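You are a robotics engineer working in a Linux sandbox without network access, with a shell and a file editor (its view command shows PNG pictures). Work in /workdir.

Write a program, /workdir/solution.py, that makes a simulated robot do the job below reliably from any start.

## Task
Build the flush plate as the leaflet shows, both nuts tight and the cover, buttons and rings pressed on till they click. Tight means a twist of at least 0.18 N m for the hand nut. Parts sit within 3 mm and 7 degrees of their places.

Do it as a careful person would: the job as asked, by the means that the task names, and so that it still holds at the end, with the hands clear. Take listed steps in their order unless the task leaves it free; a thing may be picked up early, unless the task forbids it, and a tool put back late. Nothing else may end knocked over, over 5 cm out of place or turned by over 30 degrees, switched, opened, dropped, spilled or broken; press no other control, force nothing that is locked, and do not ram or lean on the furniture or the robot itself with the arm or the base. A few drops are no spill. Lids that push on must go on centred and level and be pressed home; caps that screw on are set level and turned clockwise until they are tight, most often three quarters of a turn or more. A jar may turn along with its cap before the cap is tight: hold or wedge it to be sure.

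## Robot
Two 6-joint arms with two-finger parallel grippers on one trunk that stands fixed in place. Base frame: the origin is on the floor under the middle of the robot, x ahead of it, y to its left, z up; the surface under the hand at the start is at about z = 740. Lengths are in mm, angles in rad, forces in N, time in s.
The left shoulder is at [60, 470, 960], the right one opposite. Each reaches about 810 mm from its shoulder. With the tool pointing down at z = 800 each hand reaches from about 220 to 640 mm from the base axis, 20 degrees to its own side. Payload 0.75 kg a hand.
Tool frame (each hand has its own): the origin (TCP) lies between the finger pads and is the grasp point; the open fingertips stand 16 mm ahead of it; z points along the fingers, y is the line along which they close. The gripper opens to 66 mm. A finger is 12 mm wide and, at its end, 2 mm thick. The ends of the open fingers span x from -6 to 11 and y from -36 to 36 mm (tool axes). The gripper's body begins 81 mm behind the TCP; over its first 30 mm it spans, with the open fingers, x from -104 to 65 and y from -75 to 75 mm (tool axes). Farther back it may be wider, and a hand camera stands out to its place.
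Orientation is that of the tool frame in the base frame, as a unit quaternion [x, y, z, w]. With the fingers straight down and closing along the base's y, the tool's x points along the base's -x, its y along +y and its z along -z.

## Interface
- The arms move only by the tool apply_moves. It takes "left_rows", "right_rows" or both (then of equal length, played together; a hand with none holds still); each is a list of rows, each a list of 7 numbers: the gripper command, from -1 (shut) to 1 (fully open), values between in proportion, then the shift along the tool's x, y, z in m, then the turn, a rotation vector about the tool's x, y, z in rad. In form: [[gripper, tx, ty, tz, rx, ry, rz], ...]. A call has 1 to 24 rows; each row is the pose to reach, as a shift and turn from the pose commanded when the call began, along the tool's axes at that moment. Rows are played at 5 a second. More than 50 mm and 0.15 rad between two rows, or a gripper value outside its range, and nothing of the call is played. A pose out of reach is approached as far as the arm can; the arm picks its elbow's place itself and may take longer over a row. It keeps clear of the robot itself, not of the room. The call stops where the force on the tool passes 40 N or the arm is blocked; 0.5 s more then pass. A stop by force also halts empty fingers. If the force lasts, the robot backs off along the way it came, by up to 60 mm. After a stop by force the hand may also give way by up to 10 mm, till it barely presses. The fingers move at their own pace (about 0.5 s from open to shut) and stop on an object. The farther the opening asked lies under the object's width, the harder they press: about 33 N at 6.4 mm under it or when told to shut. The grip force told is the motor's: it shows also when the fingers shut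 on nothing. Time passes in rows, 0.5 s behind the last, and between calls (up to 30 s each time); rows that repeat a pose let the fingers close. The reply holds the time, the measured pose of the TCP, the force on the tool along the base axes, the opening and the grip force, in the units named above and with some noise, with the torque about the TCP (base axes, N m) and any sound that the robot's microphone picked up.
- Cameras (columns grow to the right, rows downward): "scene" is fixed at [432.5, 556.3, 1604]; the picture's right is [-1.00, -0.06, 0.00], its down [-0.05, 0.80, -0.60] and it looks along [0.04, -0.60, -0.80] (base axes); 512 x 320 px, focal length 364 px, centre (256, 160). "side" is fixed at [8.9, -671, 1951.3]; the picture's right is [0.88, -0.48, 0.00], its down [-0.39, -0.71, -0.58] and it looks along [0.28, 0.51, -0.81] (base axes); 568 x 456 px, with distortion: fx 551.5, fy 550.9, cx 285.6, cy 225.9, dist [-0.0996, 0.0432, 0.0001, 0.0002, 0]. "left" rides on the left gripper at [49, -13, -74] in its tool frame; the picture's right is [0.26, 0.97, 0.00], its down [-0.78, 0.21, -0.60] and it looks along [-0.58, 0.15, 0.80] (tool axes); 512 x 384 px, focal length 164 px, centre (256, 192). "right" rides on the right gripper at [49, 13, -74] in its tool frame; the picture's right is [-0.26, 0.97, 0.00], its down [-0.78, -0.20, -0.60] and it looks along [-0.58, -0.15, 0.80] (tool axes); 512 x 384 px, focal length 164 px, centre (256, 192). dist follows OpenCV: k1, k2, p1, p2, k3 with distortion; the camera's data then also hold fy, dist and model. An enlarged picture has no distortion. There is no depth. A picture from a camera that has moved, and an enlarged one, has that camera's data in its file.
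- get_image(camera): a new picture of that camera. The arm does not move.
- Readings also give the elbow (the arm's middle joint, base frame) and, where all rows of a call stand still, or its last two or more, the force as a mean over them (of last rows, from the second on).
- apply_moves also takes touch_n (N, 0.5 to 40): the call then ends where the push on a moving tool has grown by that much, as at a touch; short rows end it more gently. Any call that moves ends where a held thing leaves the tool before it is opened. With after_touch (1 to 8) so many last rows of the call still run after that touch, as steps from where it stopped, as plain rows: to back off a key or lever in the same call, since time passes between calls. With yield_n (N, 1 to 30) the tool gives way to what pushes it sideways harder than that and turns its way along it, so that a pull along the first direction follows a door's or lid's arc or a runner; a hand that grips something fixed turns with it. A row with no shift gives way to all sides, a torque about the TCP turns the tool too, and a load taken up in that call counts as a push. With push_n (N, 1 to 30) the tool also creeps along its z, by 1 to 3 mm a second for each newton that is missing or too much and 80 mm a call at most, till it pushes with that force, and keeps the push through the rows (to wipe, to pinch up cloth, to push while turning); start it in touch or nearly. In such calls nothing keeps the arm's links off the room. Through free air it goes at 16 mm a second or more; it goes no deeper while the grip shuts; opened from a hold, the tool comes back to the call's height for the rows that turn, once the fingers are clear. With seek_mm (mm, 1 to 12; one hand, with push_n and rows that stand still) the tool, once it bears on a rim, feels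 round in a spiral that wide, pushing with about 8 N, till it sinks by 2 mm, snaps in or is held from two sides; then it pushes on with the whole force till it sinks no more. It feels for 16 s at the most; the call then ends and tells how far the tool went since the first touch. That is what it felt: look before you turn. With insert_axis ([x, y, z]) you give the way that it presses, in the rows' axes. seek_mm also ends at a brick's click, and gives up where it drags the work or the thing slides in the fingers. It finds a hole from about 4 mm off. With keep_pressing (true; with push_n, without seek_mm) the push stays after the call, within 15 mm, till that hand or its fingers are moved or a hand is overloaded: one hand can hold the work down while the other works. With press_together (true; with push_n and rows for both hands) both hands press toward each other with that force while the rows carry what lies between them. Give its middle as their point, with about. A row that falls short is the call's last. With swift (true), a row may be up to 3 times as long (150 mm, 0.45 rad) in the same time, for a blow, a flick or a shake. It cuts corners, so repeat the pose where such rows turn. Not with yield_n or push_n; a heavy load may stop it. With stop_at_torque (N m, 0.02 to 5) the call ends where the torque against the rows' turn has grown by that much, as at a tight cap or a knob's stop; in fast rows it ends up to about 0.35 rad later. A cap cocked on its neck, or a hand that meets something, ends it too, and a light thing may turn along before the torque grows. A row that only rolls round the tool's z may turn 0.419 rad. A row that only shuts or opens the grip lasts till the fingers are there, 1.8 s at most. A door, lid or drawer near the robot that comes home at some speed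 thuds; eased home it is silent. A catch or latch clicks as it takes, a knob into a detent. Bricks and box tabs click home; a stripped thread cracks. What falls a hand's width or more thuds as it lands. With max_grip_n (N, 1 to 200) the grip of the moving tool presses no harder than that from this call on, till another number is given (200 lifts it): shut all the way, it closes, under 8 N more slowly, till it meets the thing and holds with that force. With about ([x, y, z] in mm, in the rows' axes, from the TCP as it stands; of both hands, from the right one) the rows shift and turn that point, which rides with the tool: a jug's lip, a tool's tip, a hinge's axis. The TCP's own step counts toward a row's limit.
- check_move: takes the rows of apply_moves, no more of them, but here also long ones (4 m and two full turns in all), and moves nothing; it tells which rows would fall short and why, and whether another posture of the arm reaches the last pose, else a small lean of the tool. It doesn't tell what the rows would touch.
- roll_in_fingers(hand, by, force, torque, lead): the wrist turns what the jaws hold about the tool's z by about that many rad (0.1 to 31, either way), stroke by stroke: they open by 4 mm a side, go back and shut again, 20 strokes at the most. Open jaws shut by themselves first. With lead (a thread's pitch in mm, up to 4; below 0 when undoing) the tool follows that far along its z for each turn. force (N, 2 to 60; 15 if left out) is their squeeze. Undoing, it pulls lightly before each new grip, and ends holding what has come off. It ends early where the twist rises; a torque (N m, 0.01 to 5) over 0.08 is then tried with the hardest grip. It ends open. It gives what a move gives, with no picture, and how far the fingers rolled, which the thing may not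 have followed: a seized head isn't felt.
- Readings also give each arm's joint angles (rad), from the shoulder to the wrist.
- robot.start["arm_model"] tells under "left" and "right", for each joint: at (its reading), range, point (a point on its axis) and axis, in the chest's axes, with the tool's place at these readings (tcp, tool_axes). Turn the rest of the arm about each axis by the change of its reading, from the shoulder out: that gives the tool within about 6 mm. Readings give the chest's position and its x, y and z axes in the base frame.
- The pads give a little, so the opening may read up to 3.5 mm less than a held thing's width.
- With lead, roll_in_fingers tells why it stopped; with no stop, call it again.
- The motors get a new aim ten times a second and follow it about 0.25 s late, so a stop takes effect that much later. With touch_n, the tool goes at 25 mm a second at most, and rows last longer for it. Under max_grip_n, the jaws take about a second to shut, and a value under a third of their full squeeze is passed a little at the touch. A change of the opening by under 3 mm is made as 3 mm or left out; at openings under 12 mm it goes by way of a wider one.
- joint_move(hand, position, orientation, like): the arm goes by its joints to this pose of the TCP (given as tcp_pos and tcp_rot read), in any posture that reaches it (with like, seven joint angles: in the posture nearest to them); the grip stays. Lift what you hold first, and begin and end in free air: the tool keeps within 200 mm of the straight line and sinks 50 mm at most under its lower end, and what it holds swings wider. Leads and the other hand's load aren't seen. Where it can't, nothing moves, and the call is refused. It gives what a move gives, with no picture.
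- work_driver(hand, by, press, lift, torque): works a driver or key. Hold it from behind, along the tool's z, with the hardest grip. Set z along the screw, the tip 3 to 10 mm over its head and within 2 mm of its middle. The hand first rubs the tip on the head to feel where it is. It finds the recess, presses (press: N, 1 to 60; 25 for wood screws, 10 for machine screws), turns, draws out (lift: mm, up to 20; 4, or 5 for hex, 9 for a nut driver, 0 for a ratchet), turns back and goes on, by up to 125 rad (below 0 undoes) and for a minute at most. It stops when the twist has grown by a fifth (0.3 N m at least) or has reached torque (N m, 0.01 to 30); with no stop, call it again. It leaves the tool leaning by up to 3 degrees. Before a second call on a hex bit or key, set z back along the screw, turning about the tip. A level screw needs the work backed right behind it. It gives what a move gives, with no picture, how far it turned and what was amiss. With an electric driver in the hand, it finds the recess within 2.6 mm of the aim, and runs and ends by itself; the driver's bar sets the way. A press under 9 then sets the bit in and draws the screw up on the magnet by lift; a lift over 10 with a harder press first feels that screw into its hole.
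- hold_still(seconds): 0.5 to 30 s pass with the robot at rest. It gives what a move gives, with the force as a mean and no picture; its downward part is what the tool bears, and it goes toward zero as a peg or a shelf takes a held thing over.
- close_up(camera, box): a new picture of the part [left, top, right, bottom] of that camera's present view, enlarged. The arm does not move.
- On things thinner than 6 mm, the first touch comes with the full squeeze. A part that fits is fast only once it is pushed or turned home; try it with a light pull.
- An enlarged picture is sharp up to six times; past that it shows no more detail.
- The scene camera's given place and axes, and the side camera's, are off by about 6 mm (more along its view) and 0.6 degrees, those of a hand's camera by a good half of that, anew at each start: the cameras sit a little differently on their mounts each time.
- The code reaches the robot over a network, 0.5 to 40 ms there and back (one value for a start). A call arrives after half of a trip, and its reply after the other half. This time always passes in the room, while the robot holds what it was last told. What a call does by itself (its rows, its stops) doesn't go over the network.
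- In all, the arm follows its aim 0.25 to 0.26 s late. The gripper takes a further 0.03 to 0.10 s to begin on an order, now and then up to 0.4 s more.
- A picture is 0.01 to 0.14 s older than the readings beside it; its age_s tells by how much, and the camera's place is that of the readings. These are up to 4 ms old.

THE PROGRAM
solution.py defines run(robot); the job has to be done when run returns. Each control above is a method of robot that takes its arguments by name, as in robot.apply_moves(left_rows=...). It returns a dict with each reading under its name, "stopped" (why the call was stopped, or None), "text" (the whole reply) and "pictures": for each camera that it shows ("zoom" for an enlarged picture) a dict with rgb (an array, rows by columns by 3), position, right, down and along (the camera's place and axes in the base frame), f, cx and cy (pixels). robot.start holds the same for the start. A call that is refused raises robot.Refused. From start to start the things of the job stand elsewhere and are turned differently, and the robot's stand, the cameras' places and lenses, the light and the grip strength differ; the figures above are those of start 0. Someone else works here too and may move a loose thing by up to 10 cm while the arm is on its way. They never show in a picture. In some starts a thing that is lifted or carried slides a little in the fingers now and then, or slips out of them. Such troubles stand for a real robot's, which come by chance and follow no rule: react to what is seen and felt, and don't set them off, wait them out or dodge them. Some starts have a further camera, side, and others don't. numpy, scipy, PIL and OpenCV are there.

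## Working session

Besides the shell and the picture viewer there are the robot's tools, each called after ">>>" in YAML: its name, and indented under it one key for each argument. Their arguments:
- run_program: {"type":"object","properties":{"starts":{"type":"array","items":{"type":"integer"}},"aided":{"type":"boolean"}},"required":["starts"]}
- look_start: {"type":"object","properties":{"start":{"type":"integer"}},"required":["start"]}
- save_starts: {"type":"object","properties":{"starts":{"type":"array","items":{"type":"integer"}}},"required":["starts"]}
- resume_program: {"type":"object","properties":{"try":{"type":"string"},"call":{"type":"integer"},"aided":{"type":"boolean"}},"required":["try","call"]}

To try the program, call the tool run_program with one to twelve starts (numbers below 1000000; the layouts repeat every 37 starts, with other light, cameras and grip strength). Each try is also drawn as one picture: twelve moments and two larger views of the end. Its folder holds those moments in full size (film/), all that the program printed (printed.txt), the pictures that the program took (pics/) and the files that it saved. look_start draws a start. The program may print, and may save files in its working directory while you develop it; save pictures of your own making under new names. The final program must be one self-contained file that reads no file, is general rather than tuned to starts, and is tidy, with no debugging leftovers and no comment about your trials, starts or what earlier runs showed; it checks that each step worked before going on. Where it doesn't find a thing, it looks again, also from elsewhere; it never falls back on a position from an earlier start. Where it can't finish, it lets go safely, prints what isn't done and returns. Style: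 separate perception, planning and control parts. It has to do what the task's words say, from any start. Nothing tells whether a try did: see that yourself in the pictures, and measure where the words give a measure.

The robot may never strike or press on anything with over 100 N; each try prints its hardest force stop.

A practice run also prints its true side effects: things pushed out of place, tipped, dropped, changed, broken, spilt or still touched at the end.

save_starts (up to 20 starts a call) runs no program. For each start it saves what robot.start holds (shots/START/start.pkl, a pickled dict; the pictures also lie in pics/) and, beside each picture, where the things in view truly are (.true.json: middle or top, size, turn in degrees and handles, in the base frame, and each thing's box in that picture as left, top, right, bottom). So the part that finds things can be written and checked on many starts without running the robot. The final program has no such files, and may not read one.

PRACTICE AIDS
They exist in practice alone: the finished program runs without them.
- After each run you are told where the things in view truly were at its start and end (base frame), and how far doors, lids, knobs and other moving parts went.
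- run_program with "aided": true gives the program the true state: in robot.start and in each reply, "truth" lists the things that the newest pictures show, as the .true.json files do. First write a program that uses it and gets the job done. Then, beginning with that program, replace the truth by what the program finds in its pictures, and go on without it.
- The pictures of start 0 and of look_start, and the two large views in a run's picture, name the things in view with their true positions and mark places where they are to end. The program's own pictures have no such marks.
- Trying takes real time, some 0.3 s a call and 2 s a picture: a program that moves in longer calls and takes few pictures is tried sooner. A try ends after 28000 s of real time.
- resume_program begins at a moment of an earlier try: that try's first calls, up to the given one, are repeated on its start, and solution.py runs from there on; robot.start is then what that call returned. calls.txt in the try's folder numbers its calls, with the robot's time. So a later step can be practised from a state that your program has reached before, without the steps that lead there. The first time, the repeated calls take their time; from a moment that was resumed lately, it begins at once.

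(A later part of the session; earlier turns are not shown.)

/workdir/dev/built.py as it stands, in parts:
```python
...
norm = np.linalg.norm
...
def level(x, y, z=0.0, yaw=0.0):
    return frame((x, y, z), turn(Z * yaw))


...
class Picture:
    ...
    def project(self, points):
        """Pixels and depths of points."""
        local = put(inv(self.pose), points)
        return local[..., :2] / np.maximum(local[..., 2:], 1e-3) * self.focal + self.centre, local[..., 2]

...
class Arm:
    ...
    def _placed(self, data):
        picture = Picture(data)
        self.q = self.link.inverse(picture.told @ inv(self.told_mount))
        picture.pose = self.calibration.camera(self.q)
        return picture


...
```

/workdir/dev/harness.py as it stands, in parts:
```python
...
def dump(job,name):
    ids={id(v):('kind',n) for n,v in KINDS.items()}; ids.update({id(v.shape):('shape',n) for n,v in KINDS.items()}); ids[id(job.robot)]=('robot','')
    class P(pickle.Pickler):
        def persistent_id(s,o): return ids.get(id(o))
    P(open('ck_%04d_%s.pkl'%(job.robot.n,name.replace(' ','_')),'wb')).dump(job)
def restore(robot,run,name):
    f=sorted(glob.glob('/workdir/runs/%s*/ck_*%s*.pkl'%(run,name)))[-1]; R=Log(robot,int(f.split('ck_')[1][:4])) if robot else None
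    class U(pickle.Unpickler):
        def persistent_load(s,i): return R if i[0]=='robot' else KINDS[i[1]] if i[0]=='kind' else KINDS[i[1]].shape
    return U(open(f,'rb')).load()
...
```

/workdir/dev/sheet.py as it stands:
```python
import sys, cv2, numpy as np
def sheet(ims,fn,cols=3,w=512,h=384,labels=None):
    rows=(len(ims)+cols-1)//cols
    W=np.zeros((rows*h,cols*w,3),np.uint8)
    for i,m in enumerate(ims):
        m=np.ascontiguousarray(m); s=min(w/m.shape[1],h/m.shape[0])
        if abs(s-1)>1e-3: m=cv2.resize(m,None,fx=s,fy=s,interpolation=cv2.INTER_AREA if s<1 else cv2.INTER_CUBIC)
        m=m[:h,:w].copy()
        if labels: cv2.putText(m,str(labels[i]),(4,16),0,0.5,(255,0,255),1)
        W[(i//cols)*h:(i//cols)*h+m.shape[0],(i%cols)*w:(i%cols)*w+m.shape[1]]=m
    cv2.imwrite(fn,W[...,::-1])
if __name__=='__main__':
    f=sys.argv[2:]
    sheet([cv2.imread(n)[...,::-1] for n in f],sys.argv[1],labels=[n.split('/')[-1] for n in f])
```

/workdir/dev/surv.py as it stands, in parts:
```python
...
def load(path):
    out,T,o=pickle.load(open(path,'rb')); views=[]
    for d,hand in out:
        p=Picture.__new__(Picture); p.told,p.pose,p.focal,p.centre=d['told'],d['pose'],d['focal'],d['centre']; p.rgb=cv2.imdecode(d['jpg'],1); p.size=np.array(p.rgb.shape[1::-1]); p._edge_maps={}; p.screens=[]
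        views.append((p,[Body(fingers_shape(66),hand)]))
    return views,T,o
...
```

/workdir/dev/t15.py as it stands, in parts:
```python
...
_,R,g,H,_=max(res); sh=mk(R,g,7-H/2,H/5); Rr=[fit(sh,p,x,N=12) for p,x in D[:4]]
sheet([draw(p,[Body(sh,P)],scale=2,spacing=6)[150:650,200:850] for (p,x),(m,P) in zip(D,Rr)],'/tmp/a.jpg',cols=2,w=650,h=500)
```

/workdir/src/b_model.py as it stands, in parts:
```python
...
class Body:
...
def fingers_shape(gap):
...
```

```bash
cd /workdir/dev && cat > t18.py <<'E'
from harness import *
import re
D=[]
for d in sorted(glob.glob('/workdir/runs/03[6-9]_*')):
    try: first,calls=pickle.load(open(d+'/log.pkl','rb'))
    except Exception: continue
    run=d.split('/')[-1]+'/.'; name=None; seen={}
    for l in open(d+'/o.txt'):
        m=re.match(r'\[(\d+)\] TAKE (.*) (left|right) tilt (\S+)',l)
        if m: name,side,tilt,key=m[2],m[3],int(m[4]),m[1]
        m=re.match(r'\[(\d+)\]   held .* at \[(.*?)\].*gap (\S+)',l)
        if m and 'spring' in name:
            n=int(m[1]); p=np.array(m[2].split(),float)
            if norm(p[:2]-(0,42*np.sign(p[1])))>8 or p[2]>80 or seen.get(key,0)>=3: continue
            zs=[k for k in (n,n-1) if calls[k-first][0]=='close_up']; c=calls[zs[-1]-first][2]; T=c.get('truth') or []
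            w=calls[zs[-1]-first-1][2]; T=T+w.get('truth',[])
            ref=[np.array(t['centre'][:2])-o for t in T for nm,o in (('cross brace',(0,0)),('back plate',(0,0)),('red push rod',(0,42)),('blue push rod',(0,-42))) if t['name']==nm]
            nuts=[t['centre'][:2] for t in T if t['name']=='hand nut']
            me=[t for t in T if t['name']=='return spring']
            if not ref or not me: continue
            o=np.r_[np.mean(ref,0),749]; t=min(me,key=lambda t:norm(np.array(t['centre'])-o-(0,0,7)-p))
            cks=sorted(f for f in glob.glob(d+'/ck_*') if int(f.split('ck_')[1][:4])>n)
            if not cks: continue
            s=restore(None,run,cks[0].split('ck_')[1][:-4]); a=s.arms[side=='right']
            z=dict(c['pictures']['zoom']); z['rgb']=cv2.imdecode(z['rgb'],1); pic=a._placed(z); pic.screens=[Body(fingers_shape(float(m[3])),a.pose)]
            seen[key]=seen.get(key,0)+1
            D.append(dict(run=run,n=n,pic=pic,tool=a.pose,true=np.array(t['centre'])-o-(0,0,7),yaw=t['yaw'],tilt=t['tilt'],believed=p,grip=tilt,rod=level(0,42*np.sign(p[1]),8)))
pickle.dump(D,open('/tmp/held.pkl','wb')); print(len(D),sum(d['tilt']<=1 for d in D))
E
python t18.py; cat > /tmp/t.py <<'E'
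from harness import *
D=[d for d in pickle.load(open('/tmp/held.pkl','rb')) if d['tilt']<=1]
ims=[]
for d in D[-40::7]:
    pic=d['pic']; px=pic.project(d['true']+(0,0,7))[0].astype(int); im=pic.rgb[max(0,px[1]-130):px[1]+130,max(0,px[0]-130):px[0]+130]
    im=cv2.resize(im,(520,520),interpolation=cv2.INTER_CUBIC); cv2.putText(im,'%s y%.0f g%d'%(d['run'],d['yaw'],d['grip']),(5,20),0,.6,(255,0,0),2); ims.append(im)
sheet(ims,'/tmp/a.jpg',cols=3,w=520,h=520)
E
PYTHONPATH=$PYTHONPATH:. python /tmp/t.py
```

```text
Traceback (most recent call last):
  File "/workdir/dev/t18.py", line 24, in <module>
    s=restore(None,run,cks[0].split('ck_')[1][:-4]); a=s.arms[side=='right']
  File "/workdir/dev/harness.py", line 37, in restore
    f=sorted(glob.glob('/workdir/runs/%s*/ck_*%s*.pkl'%(run,name)))[-1]; R=Log(robot,int(f.split('ck_')[1][:4])) if robot else None
      ~~~~~~~~~~~~~~~~~~~~~~~~~~~~~~~~~~~~~~~~~~~~~~~~~~~~~~~~~~~~~^^^^
IndexError: list index out of range
Traceback (most recent call last):
  File "/tmp/t.py", line 2, in <module>
    D=[d for d in pickle.load(open('/tmp/held.pkl','rb')) if d['tilt']<=1]
                              ~~~~^^^^^^^^^^^^^^^^^^^^^^
FileNotFoundError: [Errno 2] No such file or directory: '/tmp/held.pkl'
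```

View /tmp/a.jpg

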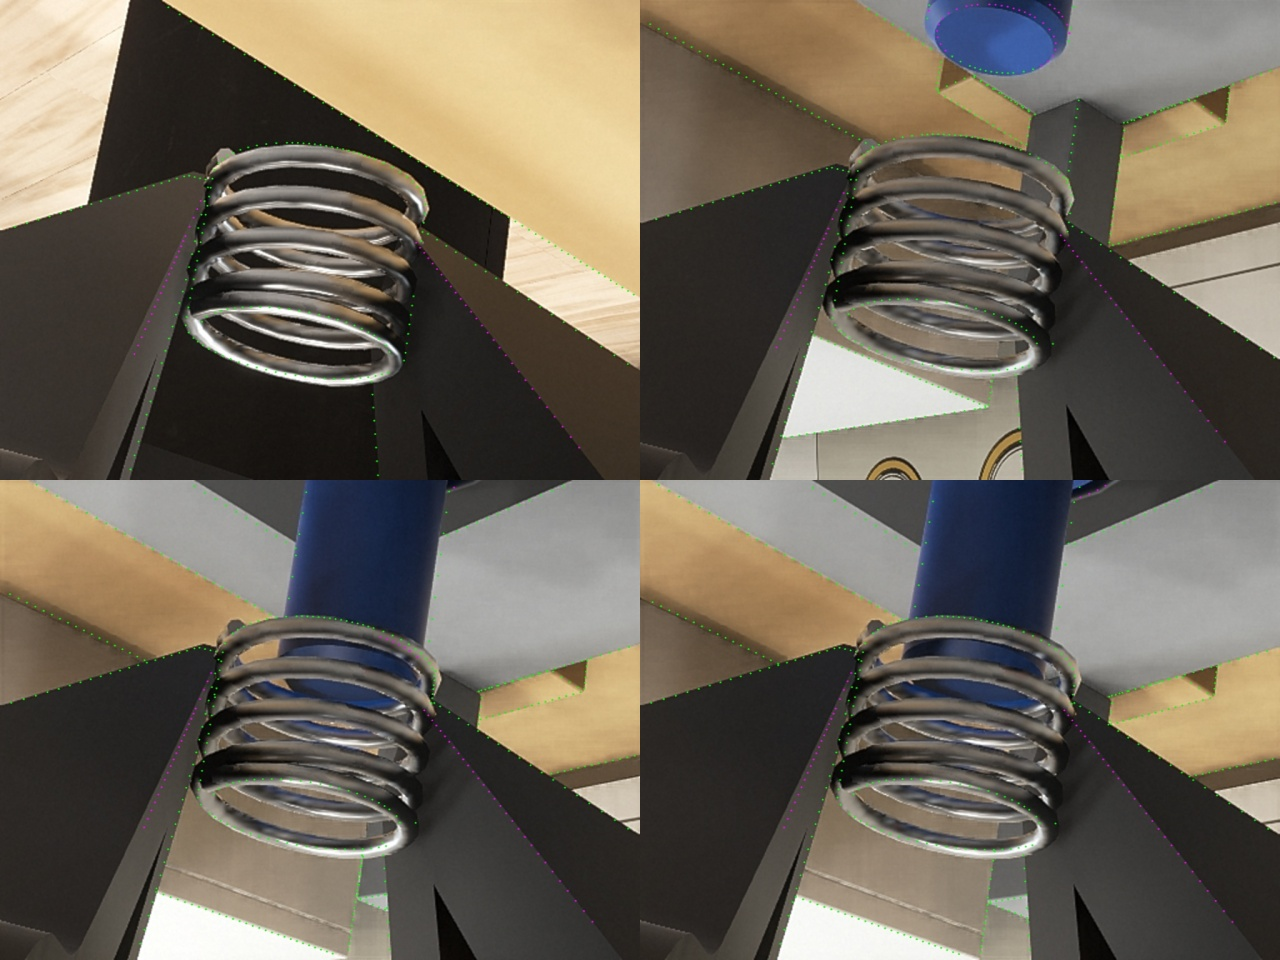

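```bash
cd /workdir; ls; wc -l src/*.py
```

```text
dev
pics
runs
shots
solution.py
src
start0
  107 src/a_math.py
  410 src/b_model.py
   67 src/c_kin.py
  320 src/d_see.py
  160 src/d_tell.py
  270 src/e_plan.py
  180 src/f_arm.py
  431 src/h_job.py
 1945 total
```

```bash
cd /workdir; cat src/h_job.py
```

```text
class Trouble(Exception):
    """A step did not work, but may work when it is tried again."""


class Lost(Exception):
    """The job cannot be finished."""


# What each arm's camera looks at to survey the work place: x, y, its distance and the tool's lean.
VIEWS = ([(-100, 70, 300, 0.0), (-60, 20, 230, 0.3), (20, 230, 250, 0.25), (-120, 290, 280, 0.0)],
         [(-100, -70, 300, 0.0), (-60, -20, 230, 0.3), (-20, -220, 250, 0.25), (-120, -340, 280, 0.0)])
TWISTS = {False: 0.3, True: 0.22}  # N m at which a nut is left: as a rule, and where the pads slip before that
NUT_SQUEEZE = 26.0  # at which the pads slip round a nut before its thread can suffer


class Builder:
    """The skills that build the flush plate."""

    def __init__(self, robot):
        self.robot, self.scene = robot, Scene()
        self.arms = [Arm(robot, side) for side in ('left', 'right')]

    # ----- Moving about and looking -----

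    def travel(self, arm, goal):
        for other in self.arms:
            if other is not arm:
                self.park(other)
        arm.parked = False
        self.move(arm, goal)

    def park(self, arm):
        if not arm.parked:
            self.move(arm, parking_pose(arm))
            arm.parked = True

    def move(self, arm, goal):
        points = tool_points(max(arm.gap, arm.opening))
        if arm.load:
            points = np.vstack([points, arm.load.corners(arm.hold)])
        if not arm.follow(route(arm.calibration, arm.pose, goal, points, self.scene.obstacles()), rest=1):
            raise Trouble('the %s arm did not get through: %s' % (arm.side, arm.stopped))

    def look(self, arm, *details, close=False):
        """Takes a picture and enlargements round sets of points, and places the camera by them."""
        pictures = [arm.snap()] + [arm.snap(points) for points in details]
        self.scene.locate(arm, pictures, close)
        return [self.scene.prepare(arm, picture) for picture in pictures]

    def see_part(self, arm, part, shift=(3, 3, 0.7), tilt=0.002, close=False):
        """Measures where a part lies, and loses it if it is not about where it was believed to be."""
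        pictures = self.look(arm, part.corners(), close=close)
        match = self.scene.match_part(pictures[1:], part, shift, tilt)
        if match.share < 0.42:
            part.lose()
            raise Trouble('the %s is not where it was expected' % part.name)
        part.pose = match.moved(part.pose)
        return pictures

    def see_load(self, arm, slide, target=None):
        """Measures how the load lies in the fingers, and where the assembly is below it."""
        self.check_load(arm)
        details = [arm.load.corners(arm.pose @ arm.hold)]
        if target is not None:
            details.append(box_points(target[:3, 3] - (60, 60, 0), target[:3, 3] + (60, 60, 5), 200))
        pictures = self.look(arm, *details, close=target is not None and arm.load.kind is not COVER)
        match = self.scene.match_load(arm, pictures[1:2], slide)
        arm.hold = inv(arm.pose) @ match.moved(arm.pose @ arm.hold)

    @staticmethod
    def check_load(arm):
        if arm.gap < 4:
            raise Trouble('the %s slipped out of the fingers' % arm.load.name)

    # ----- Finding the parts -----

    def get_bearings(self):
        """Finds the board roughly in the scene camera, and each hand camera's mount by its fingers."""
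        start = self.robot.start['pictures']
        place = board_places([(Picture(start['scene']), 2.0)], self.scene.fixed, 749)[0][0]
        for arm in self.arms:
            picture = Picture(start[arm.side])
            picture.pose = arm.told_mount
            match = Match([picture], [Body(fingers_shape(arm.gap))], spread(3, 0.007), arm.told_mount[:3, 3])
            arm.calibration = Calibration(arm.link, place, inv(match.moved(np.eye(4))) @ arm.told_mount,
                                          match.cov_after + spread(0.1, 0.001))
        self.arms[1].parked = True

    def survey(self, aside):
        pictures = []
        for arm, views in sorted(zip(self.arms, VIEWS), key=lambda pair: pair[0].parked):
            for x, y, distance, lean in views:
                arm.opening = arm.OPEN
                self.travel(arm, view_pose(arm, (x, y, 0), self.scene.obstacles(), distance, lean, aside))
                picture = arm.mosaic()
                self.scene.locate(arm, [picture])
                pictures += [self.scene.prepare(arm, picture)] if arm.calibration.sights else []
        return pictures

    def look_closer(self, spot, size):
        """Enlarged pictures of a spot from three sides."""
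        arm = min(self.arms, key=lambda arm: norm(put(arm.calibration.base, arm.link.shoulder) - spot))
        pictures = []
        for aside, lean in ((-0.7, 0.3), (0, -0.1), (0.7, 0.3)):
            arm.opening = arm.OPEN
            self.travel(arm, view_pose(arm, spot, self.scene.obstacles(), 130 + size, lean, aside))
            pictures += self.look(arm, box_points(spot - size, spot + size, 999))[1:]
        return pictures

    def seek(self, part, pictures, thorough):
        """Looks for a part in pictures, and more closely where it is in doubt or may have toppled."""
        kind, search = part.kind, self.scene.search
        found = search(pictures, kind)
        if found and found[0][0] > SURE and part.last_seen is None:
            part.pose = found[0][1]
            return
        if not thorough:
            return
        spots = [] if part.last_seen is None else [np.r_[part.last_seen[:2, 3], 20]]
        if not found or found[0][0] < SURE:
            found += search(pictures, kind, toppled=True)
        for evidence, pose in sorted(found, key=lambda one: -one[0]):
            if evidence > 0.6 * DOUBTFUL and all(norm(put(pose, kind.middle) - spot) > 25 for spot in spots):
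                spots.append(put(pose, kind.middle))
        for spot in spots[:4]:
            closer, region = self.look_closer(spot, kind.radius + 35), spot[:2] + np.array([[-30], [30]])
            found = sum((search(closer, kind, toppled, region, heaped=True) for toppled in (False, True)), [])
            found += [self.scene.evidence(closer, kind, pose, self.scene.things())
                      for pose in (part.last_seen, part.at(part.rest)) if pose is not None]
            evidence, pose = max(found, key=lambda one: one[0] or 0)
            if (evidence or 0) > SURE:
                part.pose, part.last_seen = pose, None
                return

    def take_stock(self, wanted):
        """Surveys the work place, from other sides again if need be, until a part is found."""
        for aside in (0, 0.5, -0.5):
            pictures = self.survey(aside)
            self.scene.review(pictures)
            for thorough in (False, True):
                for part in sorted(self.scene.parts, key=lambda part: -part.kind.radius):
                    if part.pose is None and pictures:
                        self.seek(part, pictures, thorough)
            if wanted.pose is not None:
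                return
        raise Lost('the %s is nowhere to be seen' % wanted.name)

    # ----- Fine moves -----

    def line_up(self, arm, goal, point, hover, tolerance=0.8):
        """Brings a point of the tool over its goal."""
        for k in range(5):
            height, error = arm.miss(goal, point)
            if norm(error[:2]) < tolerance and abs(error[5]) < tolerance * 0.01 and 0 < height < hover + 5:
                break
            drop = 0 if 2 < height < hover + 3 else height - hover
            arm.trim(goal, point, drop, gain=0.6 if k else 0.9)

    def lower(self, arm, goal, point, straight=0.0, limit=6.0):
        """Goes down to a goal, the last part of the way straight, unless the tool bears on
        something before. Gives the height that is left."""
        aim = min(straight, arm.miss(goal, point)[0])
        for k in range(20):
            height = arm.miss(goal, point)[0]
            if height < 1.3 or (k and arm.force[2] > limit):
                break
            drop = np.clip(0.7 * height, min(height - 0.3, 2), max(5, 0.7 * (height - straight)))
            onward = max(0, aim - height + drop) if height < straight - 0.5 else 0
            arm.trim(raised(goal, aim), point, drop, 0.6, onward)
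            aim -= onward
        return arm.miss(goal, point)[0]

    def sink(self, arm, goal, point, depth):
        """Lowers the load by a depth to its goal, and feels round for the way in where it catches."""
        height = self.lower(arm, goal, point, depth, limit=5)
        for width in (1.5, 2.2, 3.0):
            if height < 1.5:
                break
            arm.rub(raised(goal, height), point, width)
            if arm.miss(goal, point)[0] < height - 1:
                height = self.lower(arm, goal, point, depth)
        arm.ease()

    # ----- Taking and setting down -----

    def take(self, part, move):
        arm, grip, kind = move.arm, move.grip, part.kind
        tool_in_part, toppled = inv(part.pose) @ move.take, tilt_of(part.pose) > 0.05
        clear = part.corners()[:, 2].max() - put(move.take, tool_points(grip.opening))[:, 2].min()
        arm.opening = grip.opening
        self.travel(arm, raised(move.take, clear + 22))
        pictures = self.see_part(arm, part, *((2, 0.05) if toppled else ()))
        self.scene.review(pictures[:1], 200)
        tool = part.pose @ tool_in_part
        arm.go(raised(tool, clear + 7), pace=6)
        self.line_up(arm, raised(tool, clear), PINCH, 4, 1.5)
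        if self.lower(arm, tool, PINCH, clear) > 4:
            arm.go(raised(arm.pose, 25), pace=8)
            raise Trouble('the fingers do not get round the ' + part.name)
        arm.set_gap(0, max_grip_n=200)
        arm.load, arm.hold, part.pose = part, squeezed(kind, inv(arm.pose) @ part.pose, tool_in_part), None
        if abs(arm.gap - grip.width + 1) > 4:
            self.release(arm)
            raise Trouble('the fingers got no proper hold of the ' + part.name)
        arm.go(raised(arm.pose, 25), pace=8)
        self.see_load(arm, 1.5)

    def choose_target(self, arm, place):
        """The place, turned as suits the arm and raised as far as the fingertips need."""
        for height in (0, 1.5, 3, 5, 8):
            tools = spun(arm.load.kind, raised(place, height), inv(arm.hold))
            tool = best_tool(arm.calibration, tools, arm.gap + 8, self.scene.obstacles())[1]
            if tool is not None:
                return tool @ arm.hold
        raise Trouble('the place for the %s is out of reach as it is held' % arm.load.name)

    @staticmethod
    def tool_for(arm, target, height):
        """The tool's pose that has the load at a height over a target."""
        rotation = target[:3, :3]
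        if arm.load.kind.round:
            now = arm.pose @ arm.hold
            rotation = turn(turn_between(now[:3, 2], target[:3, 2])) @ now[:3, :3]
        return frame((*target[:2, 3], height), rotation) @ inv(arm.hold)

    def insert(self, arm):
        """Puts the load on what takes it."""
        part = arm.load
        target = self.choose_target(arm, part.at(part.rest))
        depth = part.entry - target[2, 3]
        over = raised(target, depth) @ inv(arm.hold)
        self.travel(arm, raised(over, 29))
        self.see_load(arm, 0.7)
        arm.go(self.tool_for(arm, target, part.entry + 14), pace=6)
        for attempt in range(5):
            self.line_up(arm, self.tool_for(arm, target, part.entry), arm.hold[:3, 3], 8, 2)
            self.see_load(arm, 0.7, part.at(part.entry))
            goal, point = self.tool_for(arm, target, part.entry), arm.hold[:3, 3]
            self.line_up(arm, goal, point, 5)
            self.sink(arm, raised(goal, -depth), point, depth)
            self.see_load(arm, 1.5)
            if part.lines_up(arm.pose @ arm.hold, target[2, 3] + 2.5 + attempt / 2, 0.05 + 0.02 * attempt):
                self.release(arm)
                part.pose = part.at(part.rest) if part.kind.round else part.pose
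                self.see_part(arm, part, (2, 2, 3), 0.04)
                return
            arm.go(raised(goal, 6), pace=5)
        raise Trouble('the %s does not go in' % part.name)

    def set_down(self, arm, place):
        """Sets the load on a free place."""
        part, target = arm.load, self.choose_target(arm, place)
        self.travel(arm, raised(target, 45) @ inv(arm.hold))
        self.see_load(arm, 0.7)
        goal, point = self.tool_for(arm, target, target[2, 3]), arm.hold[:3, 3]
        arm.go(raised(goal, 20), pace=6)
        self.line_up(arm, raised(goal, 12), point, 4, 1.5)
        self.lower(arm, raised(goal, -0.5), point, 12, limit=5)
        self.check_load(arm)
        arm.ease()
        self.release(arm)
        if tilt_of(place) > 0.05:
            part.lose()
        else:
            part.pose = level(*part.pose[:2, 3], place[2, 3], yaw_of(part.pose))
            self.see_part(arm, part)

    def release(self, arm):
        part = arm.load
        arm.load, part.pose = None, arm.pose @ arm.hold
        arm.set_gap(arm.gap + 10)
        arm.go(raised(arm.pose, 40), pace=8)

    def bring(self, part):
        """Puts a part in its place, or on the way there where no arm can do it in one move."""
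        twins = [twin for twin in self.scene.lying if twin.kind is part.kind and not twin.seated]
        target = part.at(part.rest + 2)
        for planner in (plan_direct, plan_relay, plan_righting):
            moves = [(planner(self.arms, part.kind, source, target, self.scene.obstacles(twin)), twin)
                     for twin in twins for source in part.kind.readings(twin.pose)]
            move, twin = min(moves, key=lambda pair: pair[0].cost if pair[0] else np.inf)
            if move:
                break
        else:
            part.lose()
            raise Trouble('no hand can take the %s as it seems to lie' % part.name)
        twin.pose, part.pose = part.pose, move.source
        self.take(part, move)
        if planner is plan_direct:
            self.insert(move.arm)
        else:
            self.set_down(move.arm, move.place)

    # ----- Fastening -----

    def stroke(self, arm, tools, back, twist):
        """Turns a nut along tool poses, from where the hand stands, and goes back along others."""
        start = tools[0]
        offset = put(arm.pose, PINCH) - put(start, PINCH)
        onto = inv(start) @ shifted(start, offset - start[:3, 1] * (offset @ start[:3, 1]))
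        arm.follow([arm.calibration.joints(tool @ onto) for tool in tools[1:]], rest=2, opening=0, push=3,
                   max_grip_n=NUT_SQUEEZE, stop_at_torque=twist)
        held, tight = abs(arm.gap - 2 * NUT.radius) < 2.5, 'torque' in (arm.stopped or '')
        reached = np.argmax([tool[:3, 1] @ arm.pose[:3, 1] for tool in tools])
        arm.follow([arm.calibration.joints(tool) for tool in back[reached::-1]], rest=1, opening=2 * NUT.radius + 15)
        return held * reached * STROKE_STEP, held and tight

    def tighten(self, nut):
        """Runs a nut down its stud, stroke by stroke, until it twice stands the twist."""
        _, tools, arm = min(((*plan_strokes(arm, nut.seat, self.scene.obstacles(nut)), arm) for arm in self.arms),
                            key=lambda plan: plan[0])
        if tools is None:
            raise Lost('no hand can turn the ' + nut.name)
        height, arm.opening = nut.proud, 2 * NUT.radius + 15
        self.travel(arm, raised(tools[0], height + 34))
        self.look(arm, nut.corners(), close=True)
        arm.go(raised(tools[0], height + 20), pace=6)
        self.line_up(arm, raised(tools[0], height + 12), PINCH, 4, 1.5)
        self.lower(arm, raised(tools[0], height + 1), PINCH, 11)
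        turned, looked, idle, lift, stood, first = 0.0, 0.0, 0.0, 0.0, 0, height
        while stood < 2:
            start = raised(tools[0], height)
            lift -= 0.4 * arm.miss(start, PINCH)[0]
            angle, tight = self.stroke(arm, [raised(tool, height) for tool in tools],
                                       [raised(tool, height + lift) for tool in tools], TWISTS[idle > 10])
            turned, height = turned + max(angle, 0.3), max(0, height - angle / (2 * np.pi))
            if tight or not angle or turned > looked + 2.8:
                self.see_part(arm, nut, (0.5, 0.5, 1), close=True)
                looked, height = turned, max(0, nut.proud)
            stood, idle = (stood + 1) * (tight and height < 1), (idle + angle) * (height < 1)
            if turned > 2 * np.pi * (first - height + 4):
                raise Trouble('the %s does not get tight' % nut.name)
        arm.go(raised(arm.pose, 30), pace=6)

    @property
    def clicked(self):
        return any(arm.clicked for arm in self.arms)

    def press(self, part):
        """Presses a part with the fingertips, harder and harder, until it clicks.

        A part that stands several such presses without a sound counts as home if it looks so."""
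        kind = part.kind
        gap = 2 * kind.radius - 8 if kind in (LARGE_RING, SMALL_RING) else 0
        arm, tool = plan_press(self.arms, np.r_[part.pose[:2, 3], part.pose[2, 3] + kind.height], gap,
                               self.scene.obstacles())
        if arm is None:
            raise Lost('no hand can press the ' + part.name)
        arm.opening = gap
        self.travel(arm, raised(tool, 28))
        self.look(arm, part.corners(), close=True)
        arm.go(raised(tool, 12), pace=6)
        self.line_up(arm, raised(tool, 2), TIP, 4, 1.2)
        posture, part.presses = arm.calibration.joints(tool), part.presses + 1
        for force in range(4, 36, 4):
            if not arm.bear([posture] * 3, [force - 2, force, force], TIP) or self.clicked:
                break
        arm.bear([posture] * 3, [force / 2, 0, 0], TIP)
        arm.opening = max(gap, 44)
        arm.go(raised(arm.pose, 35), pace=8)
        self.see_part(arm, part, (1, 1, 1.5), 0.02)
        if not (part.in_place and (self.clicked or part.presses >= 3 and part.proud < 0.5)):
            raise Trouble('the %s did not click home' % part.name)

    # ----- The job -----

    def fit(self, part):
        """Brings a part to its place and fastens it, and starts over from how things lie after a trouble."""
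        for arm in self.arms:
            arm.clicked = False
        for attempt in range(10):
            try:
                self.empty_hands()
                if part.pose is None:
                    self.take_stock(part)
                if not part.in_place:
                    self.bring(part)
                if part.in_place:
                    if part.kind is NUT:
                        self.tighten(part)
                    elif part.rest > part.seat[2, 3]:
                        self.press(part)
                    part.pose, part.seated = part.seat, True
                    return
            except Trouble as trouble:
                print('Trying again: %s.' % trouble)
        raise Lost('the %s could not be fitted' % part.name)

    def empty_hands(self):
        """Sets down what a hand still holds, and notes what it has dropped."""
        for arm in self.arms:
            if arm.load and arm.gap < 4:
                arm.load.last_seen, arm.load = arm.pose @ arm.hold, None
            elif arm.load:
                self.set_down(arm, plan_rest(arm, self.scene.obstacles()))

    def inspect(self, parts):
        """Looks over fitted parts from three sides, and loses those that do not show in their places."""
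        pictures = self.look_closer(Z * 25, 65)
        for part in parts:
            evidence = self.scene.evidence(pictures, part.kind, part.pose, self.scene.things(part))[0]
            if evidence is not None and evidence < DOUBTFUL:
                part.lose()

    def fit_all(self, parts):
        for part in parts:
            if not part.seated:
                self.fit(part)

    def build(self):
        self.get_bearings()
        inner = self.scene.parts[:[part.kind for part in self.scene.parts].index(COVER)]
        try:
            self.fit_all(inner)
            self.inspect(inner)
            self.fit_all(self.scene.parts)
            print('The flush plate is built.')
        except Lost as reason:
            print('Not done: %s. Still to fit: %s.'
                  % (reason, ', '.join(part.name for part in self.scene.parts if not part.seated)))
        for step in [self.empty_hands] * 2 + [partial(self.park, arm) for arm in self.arms] * 2:
            try:
                step()
            except Trouble as trouble:
                print('While clearing up: %s.' % trouble)


def run(robot):
    Builder(robot).build()
```

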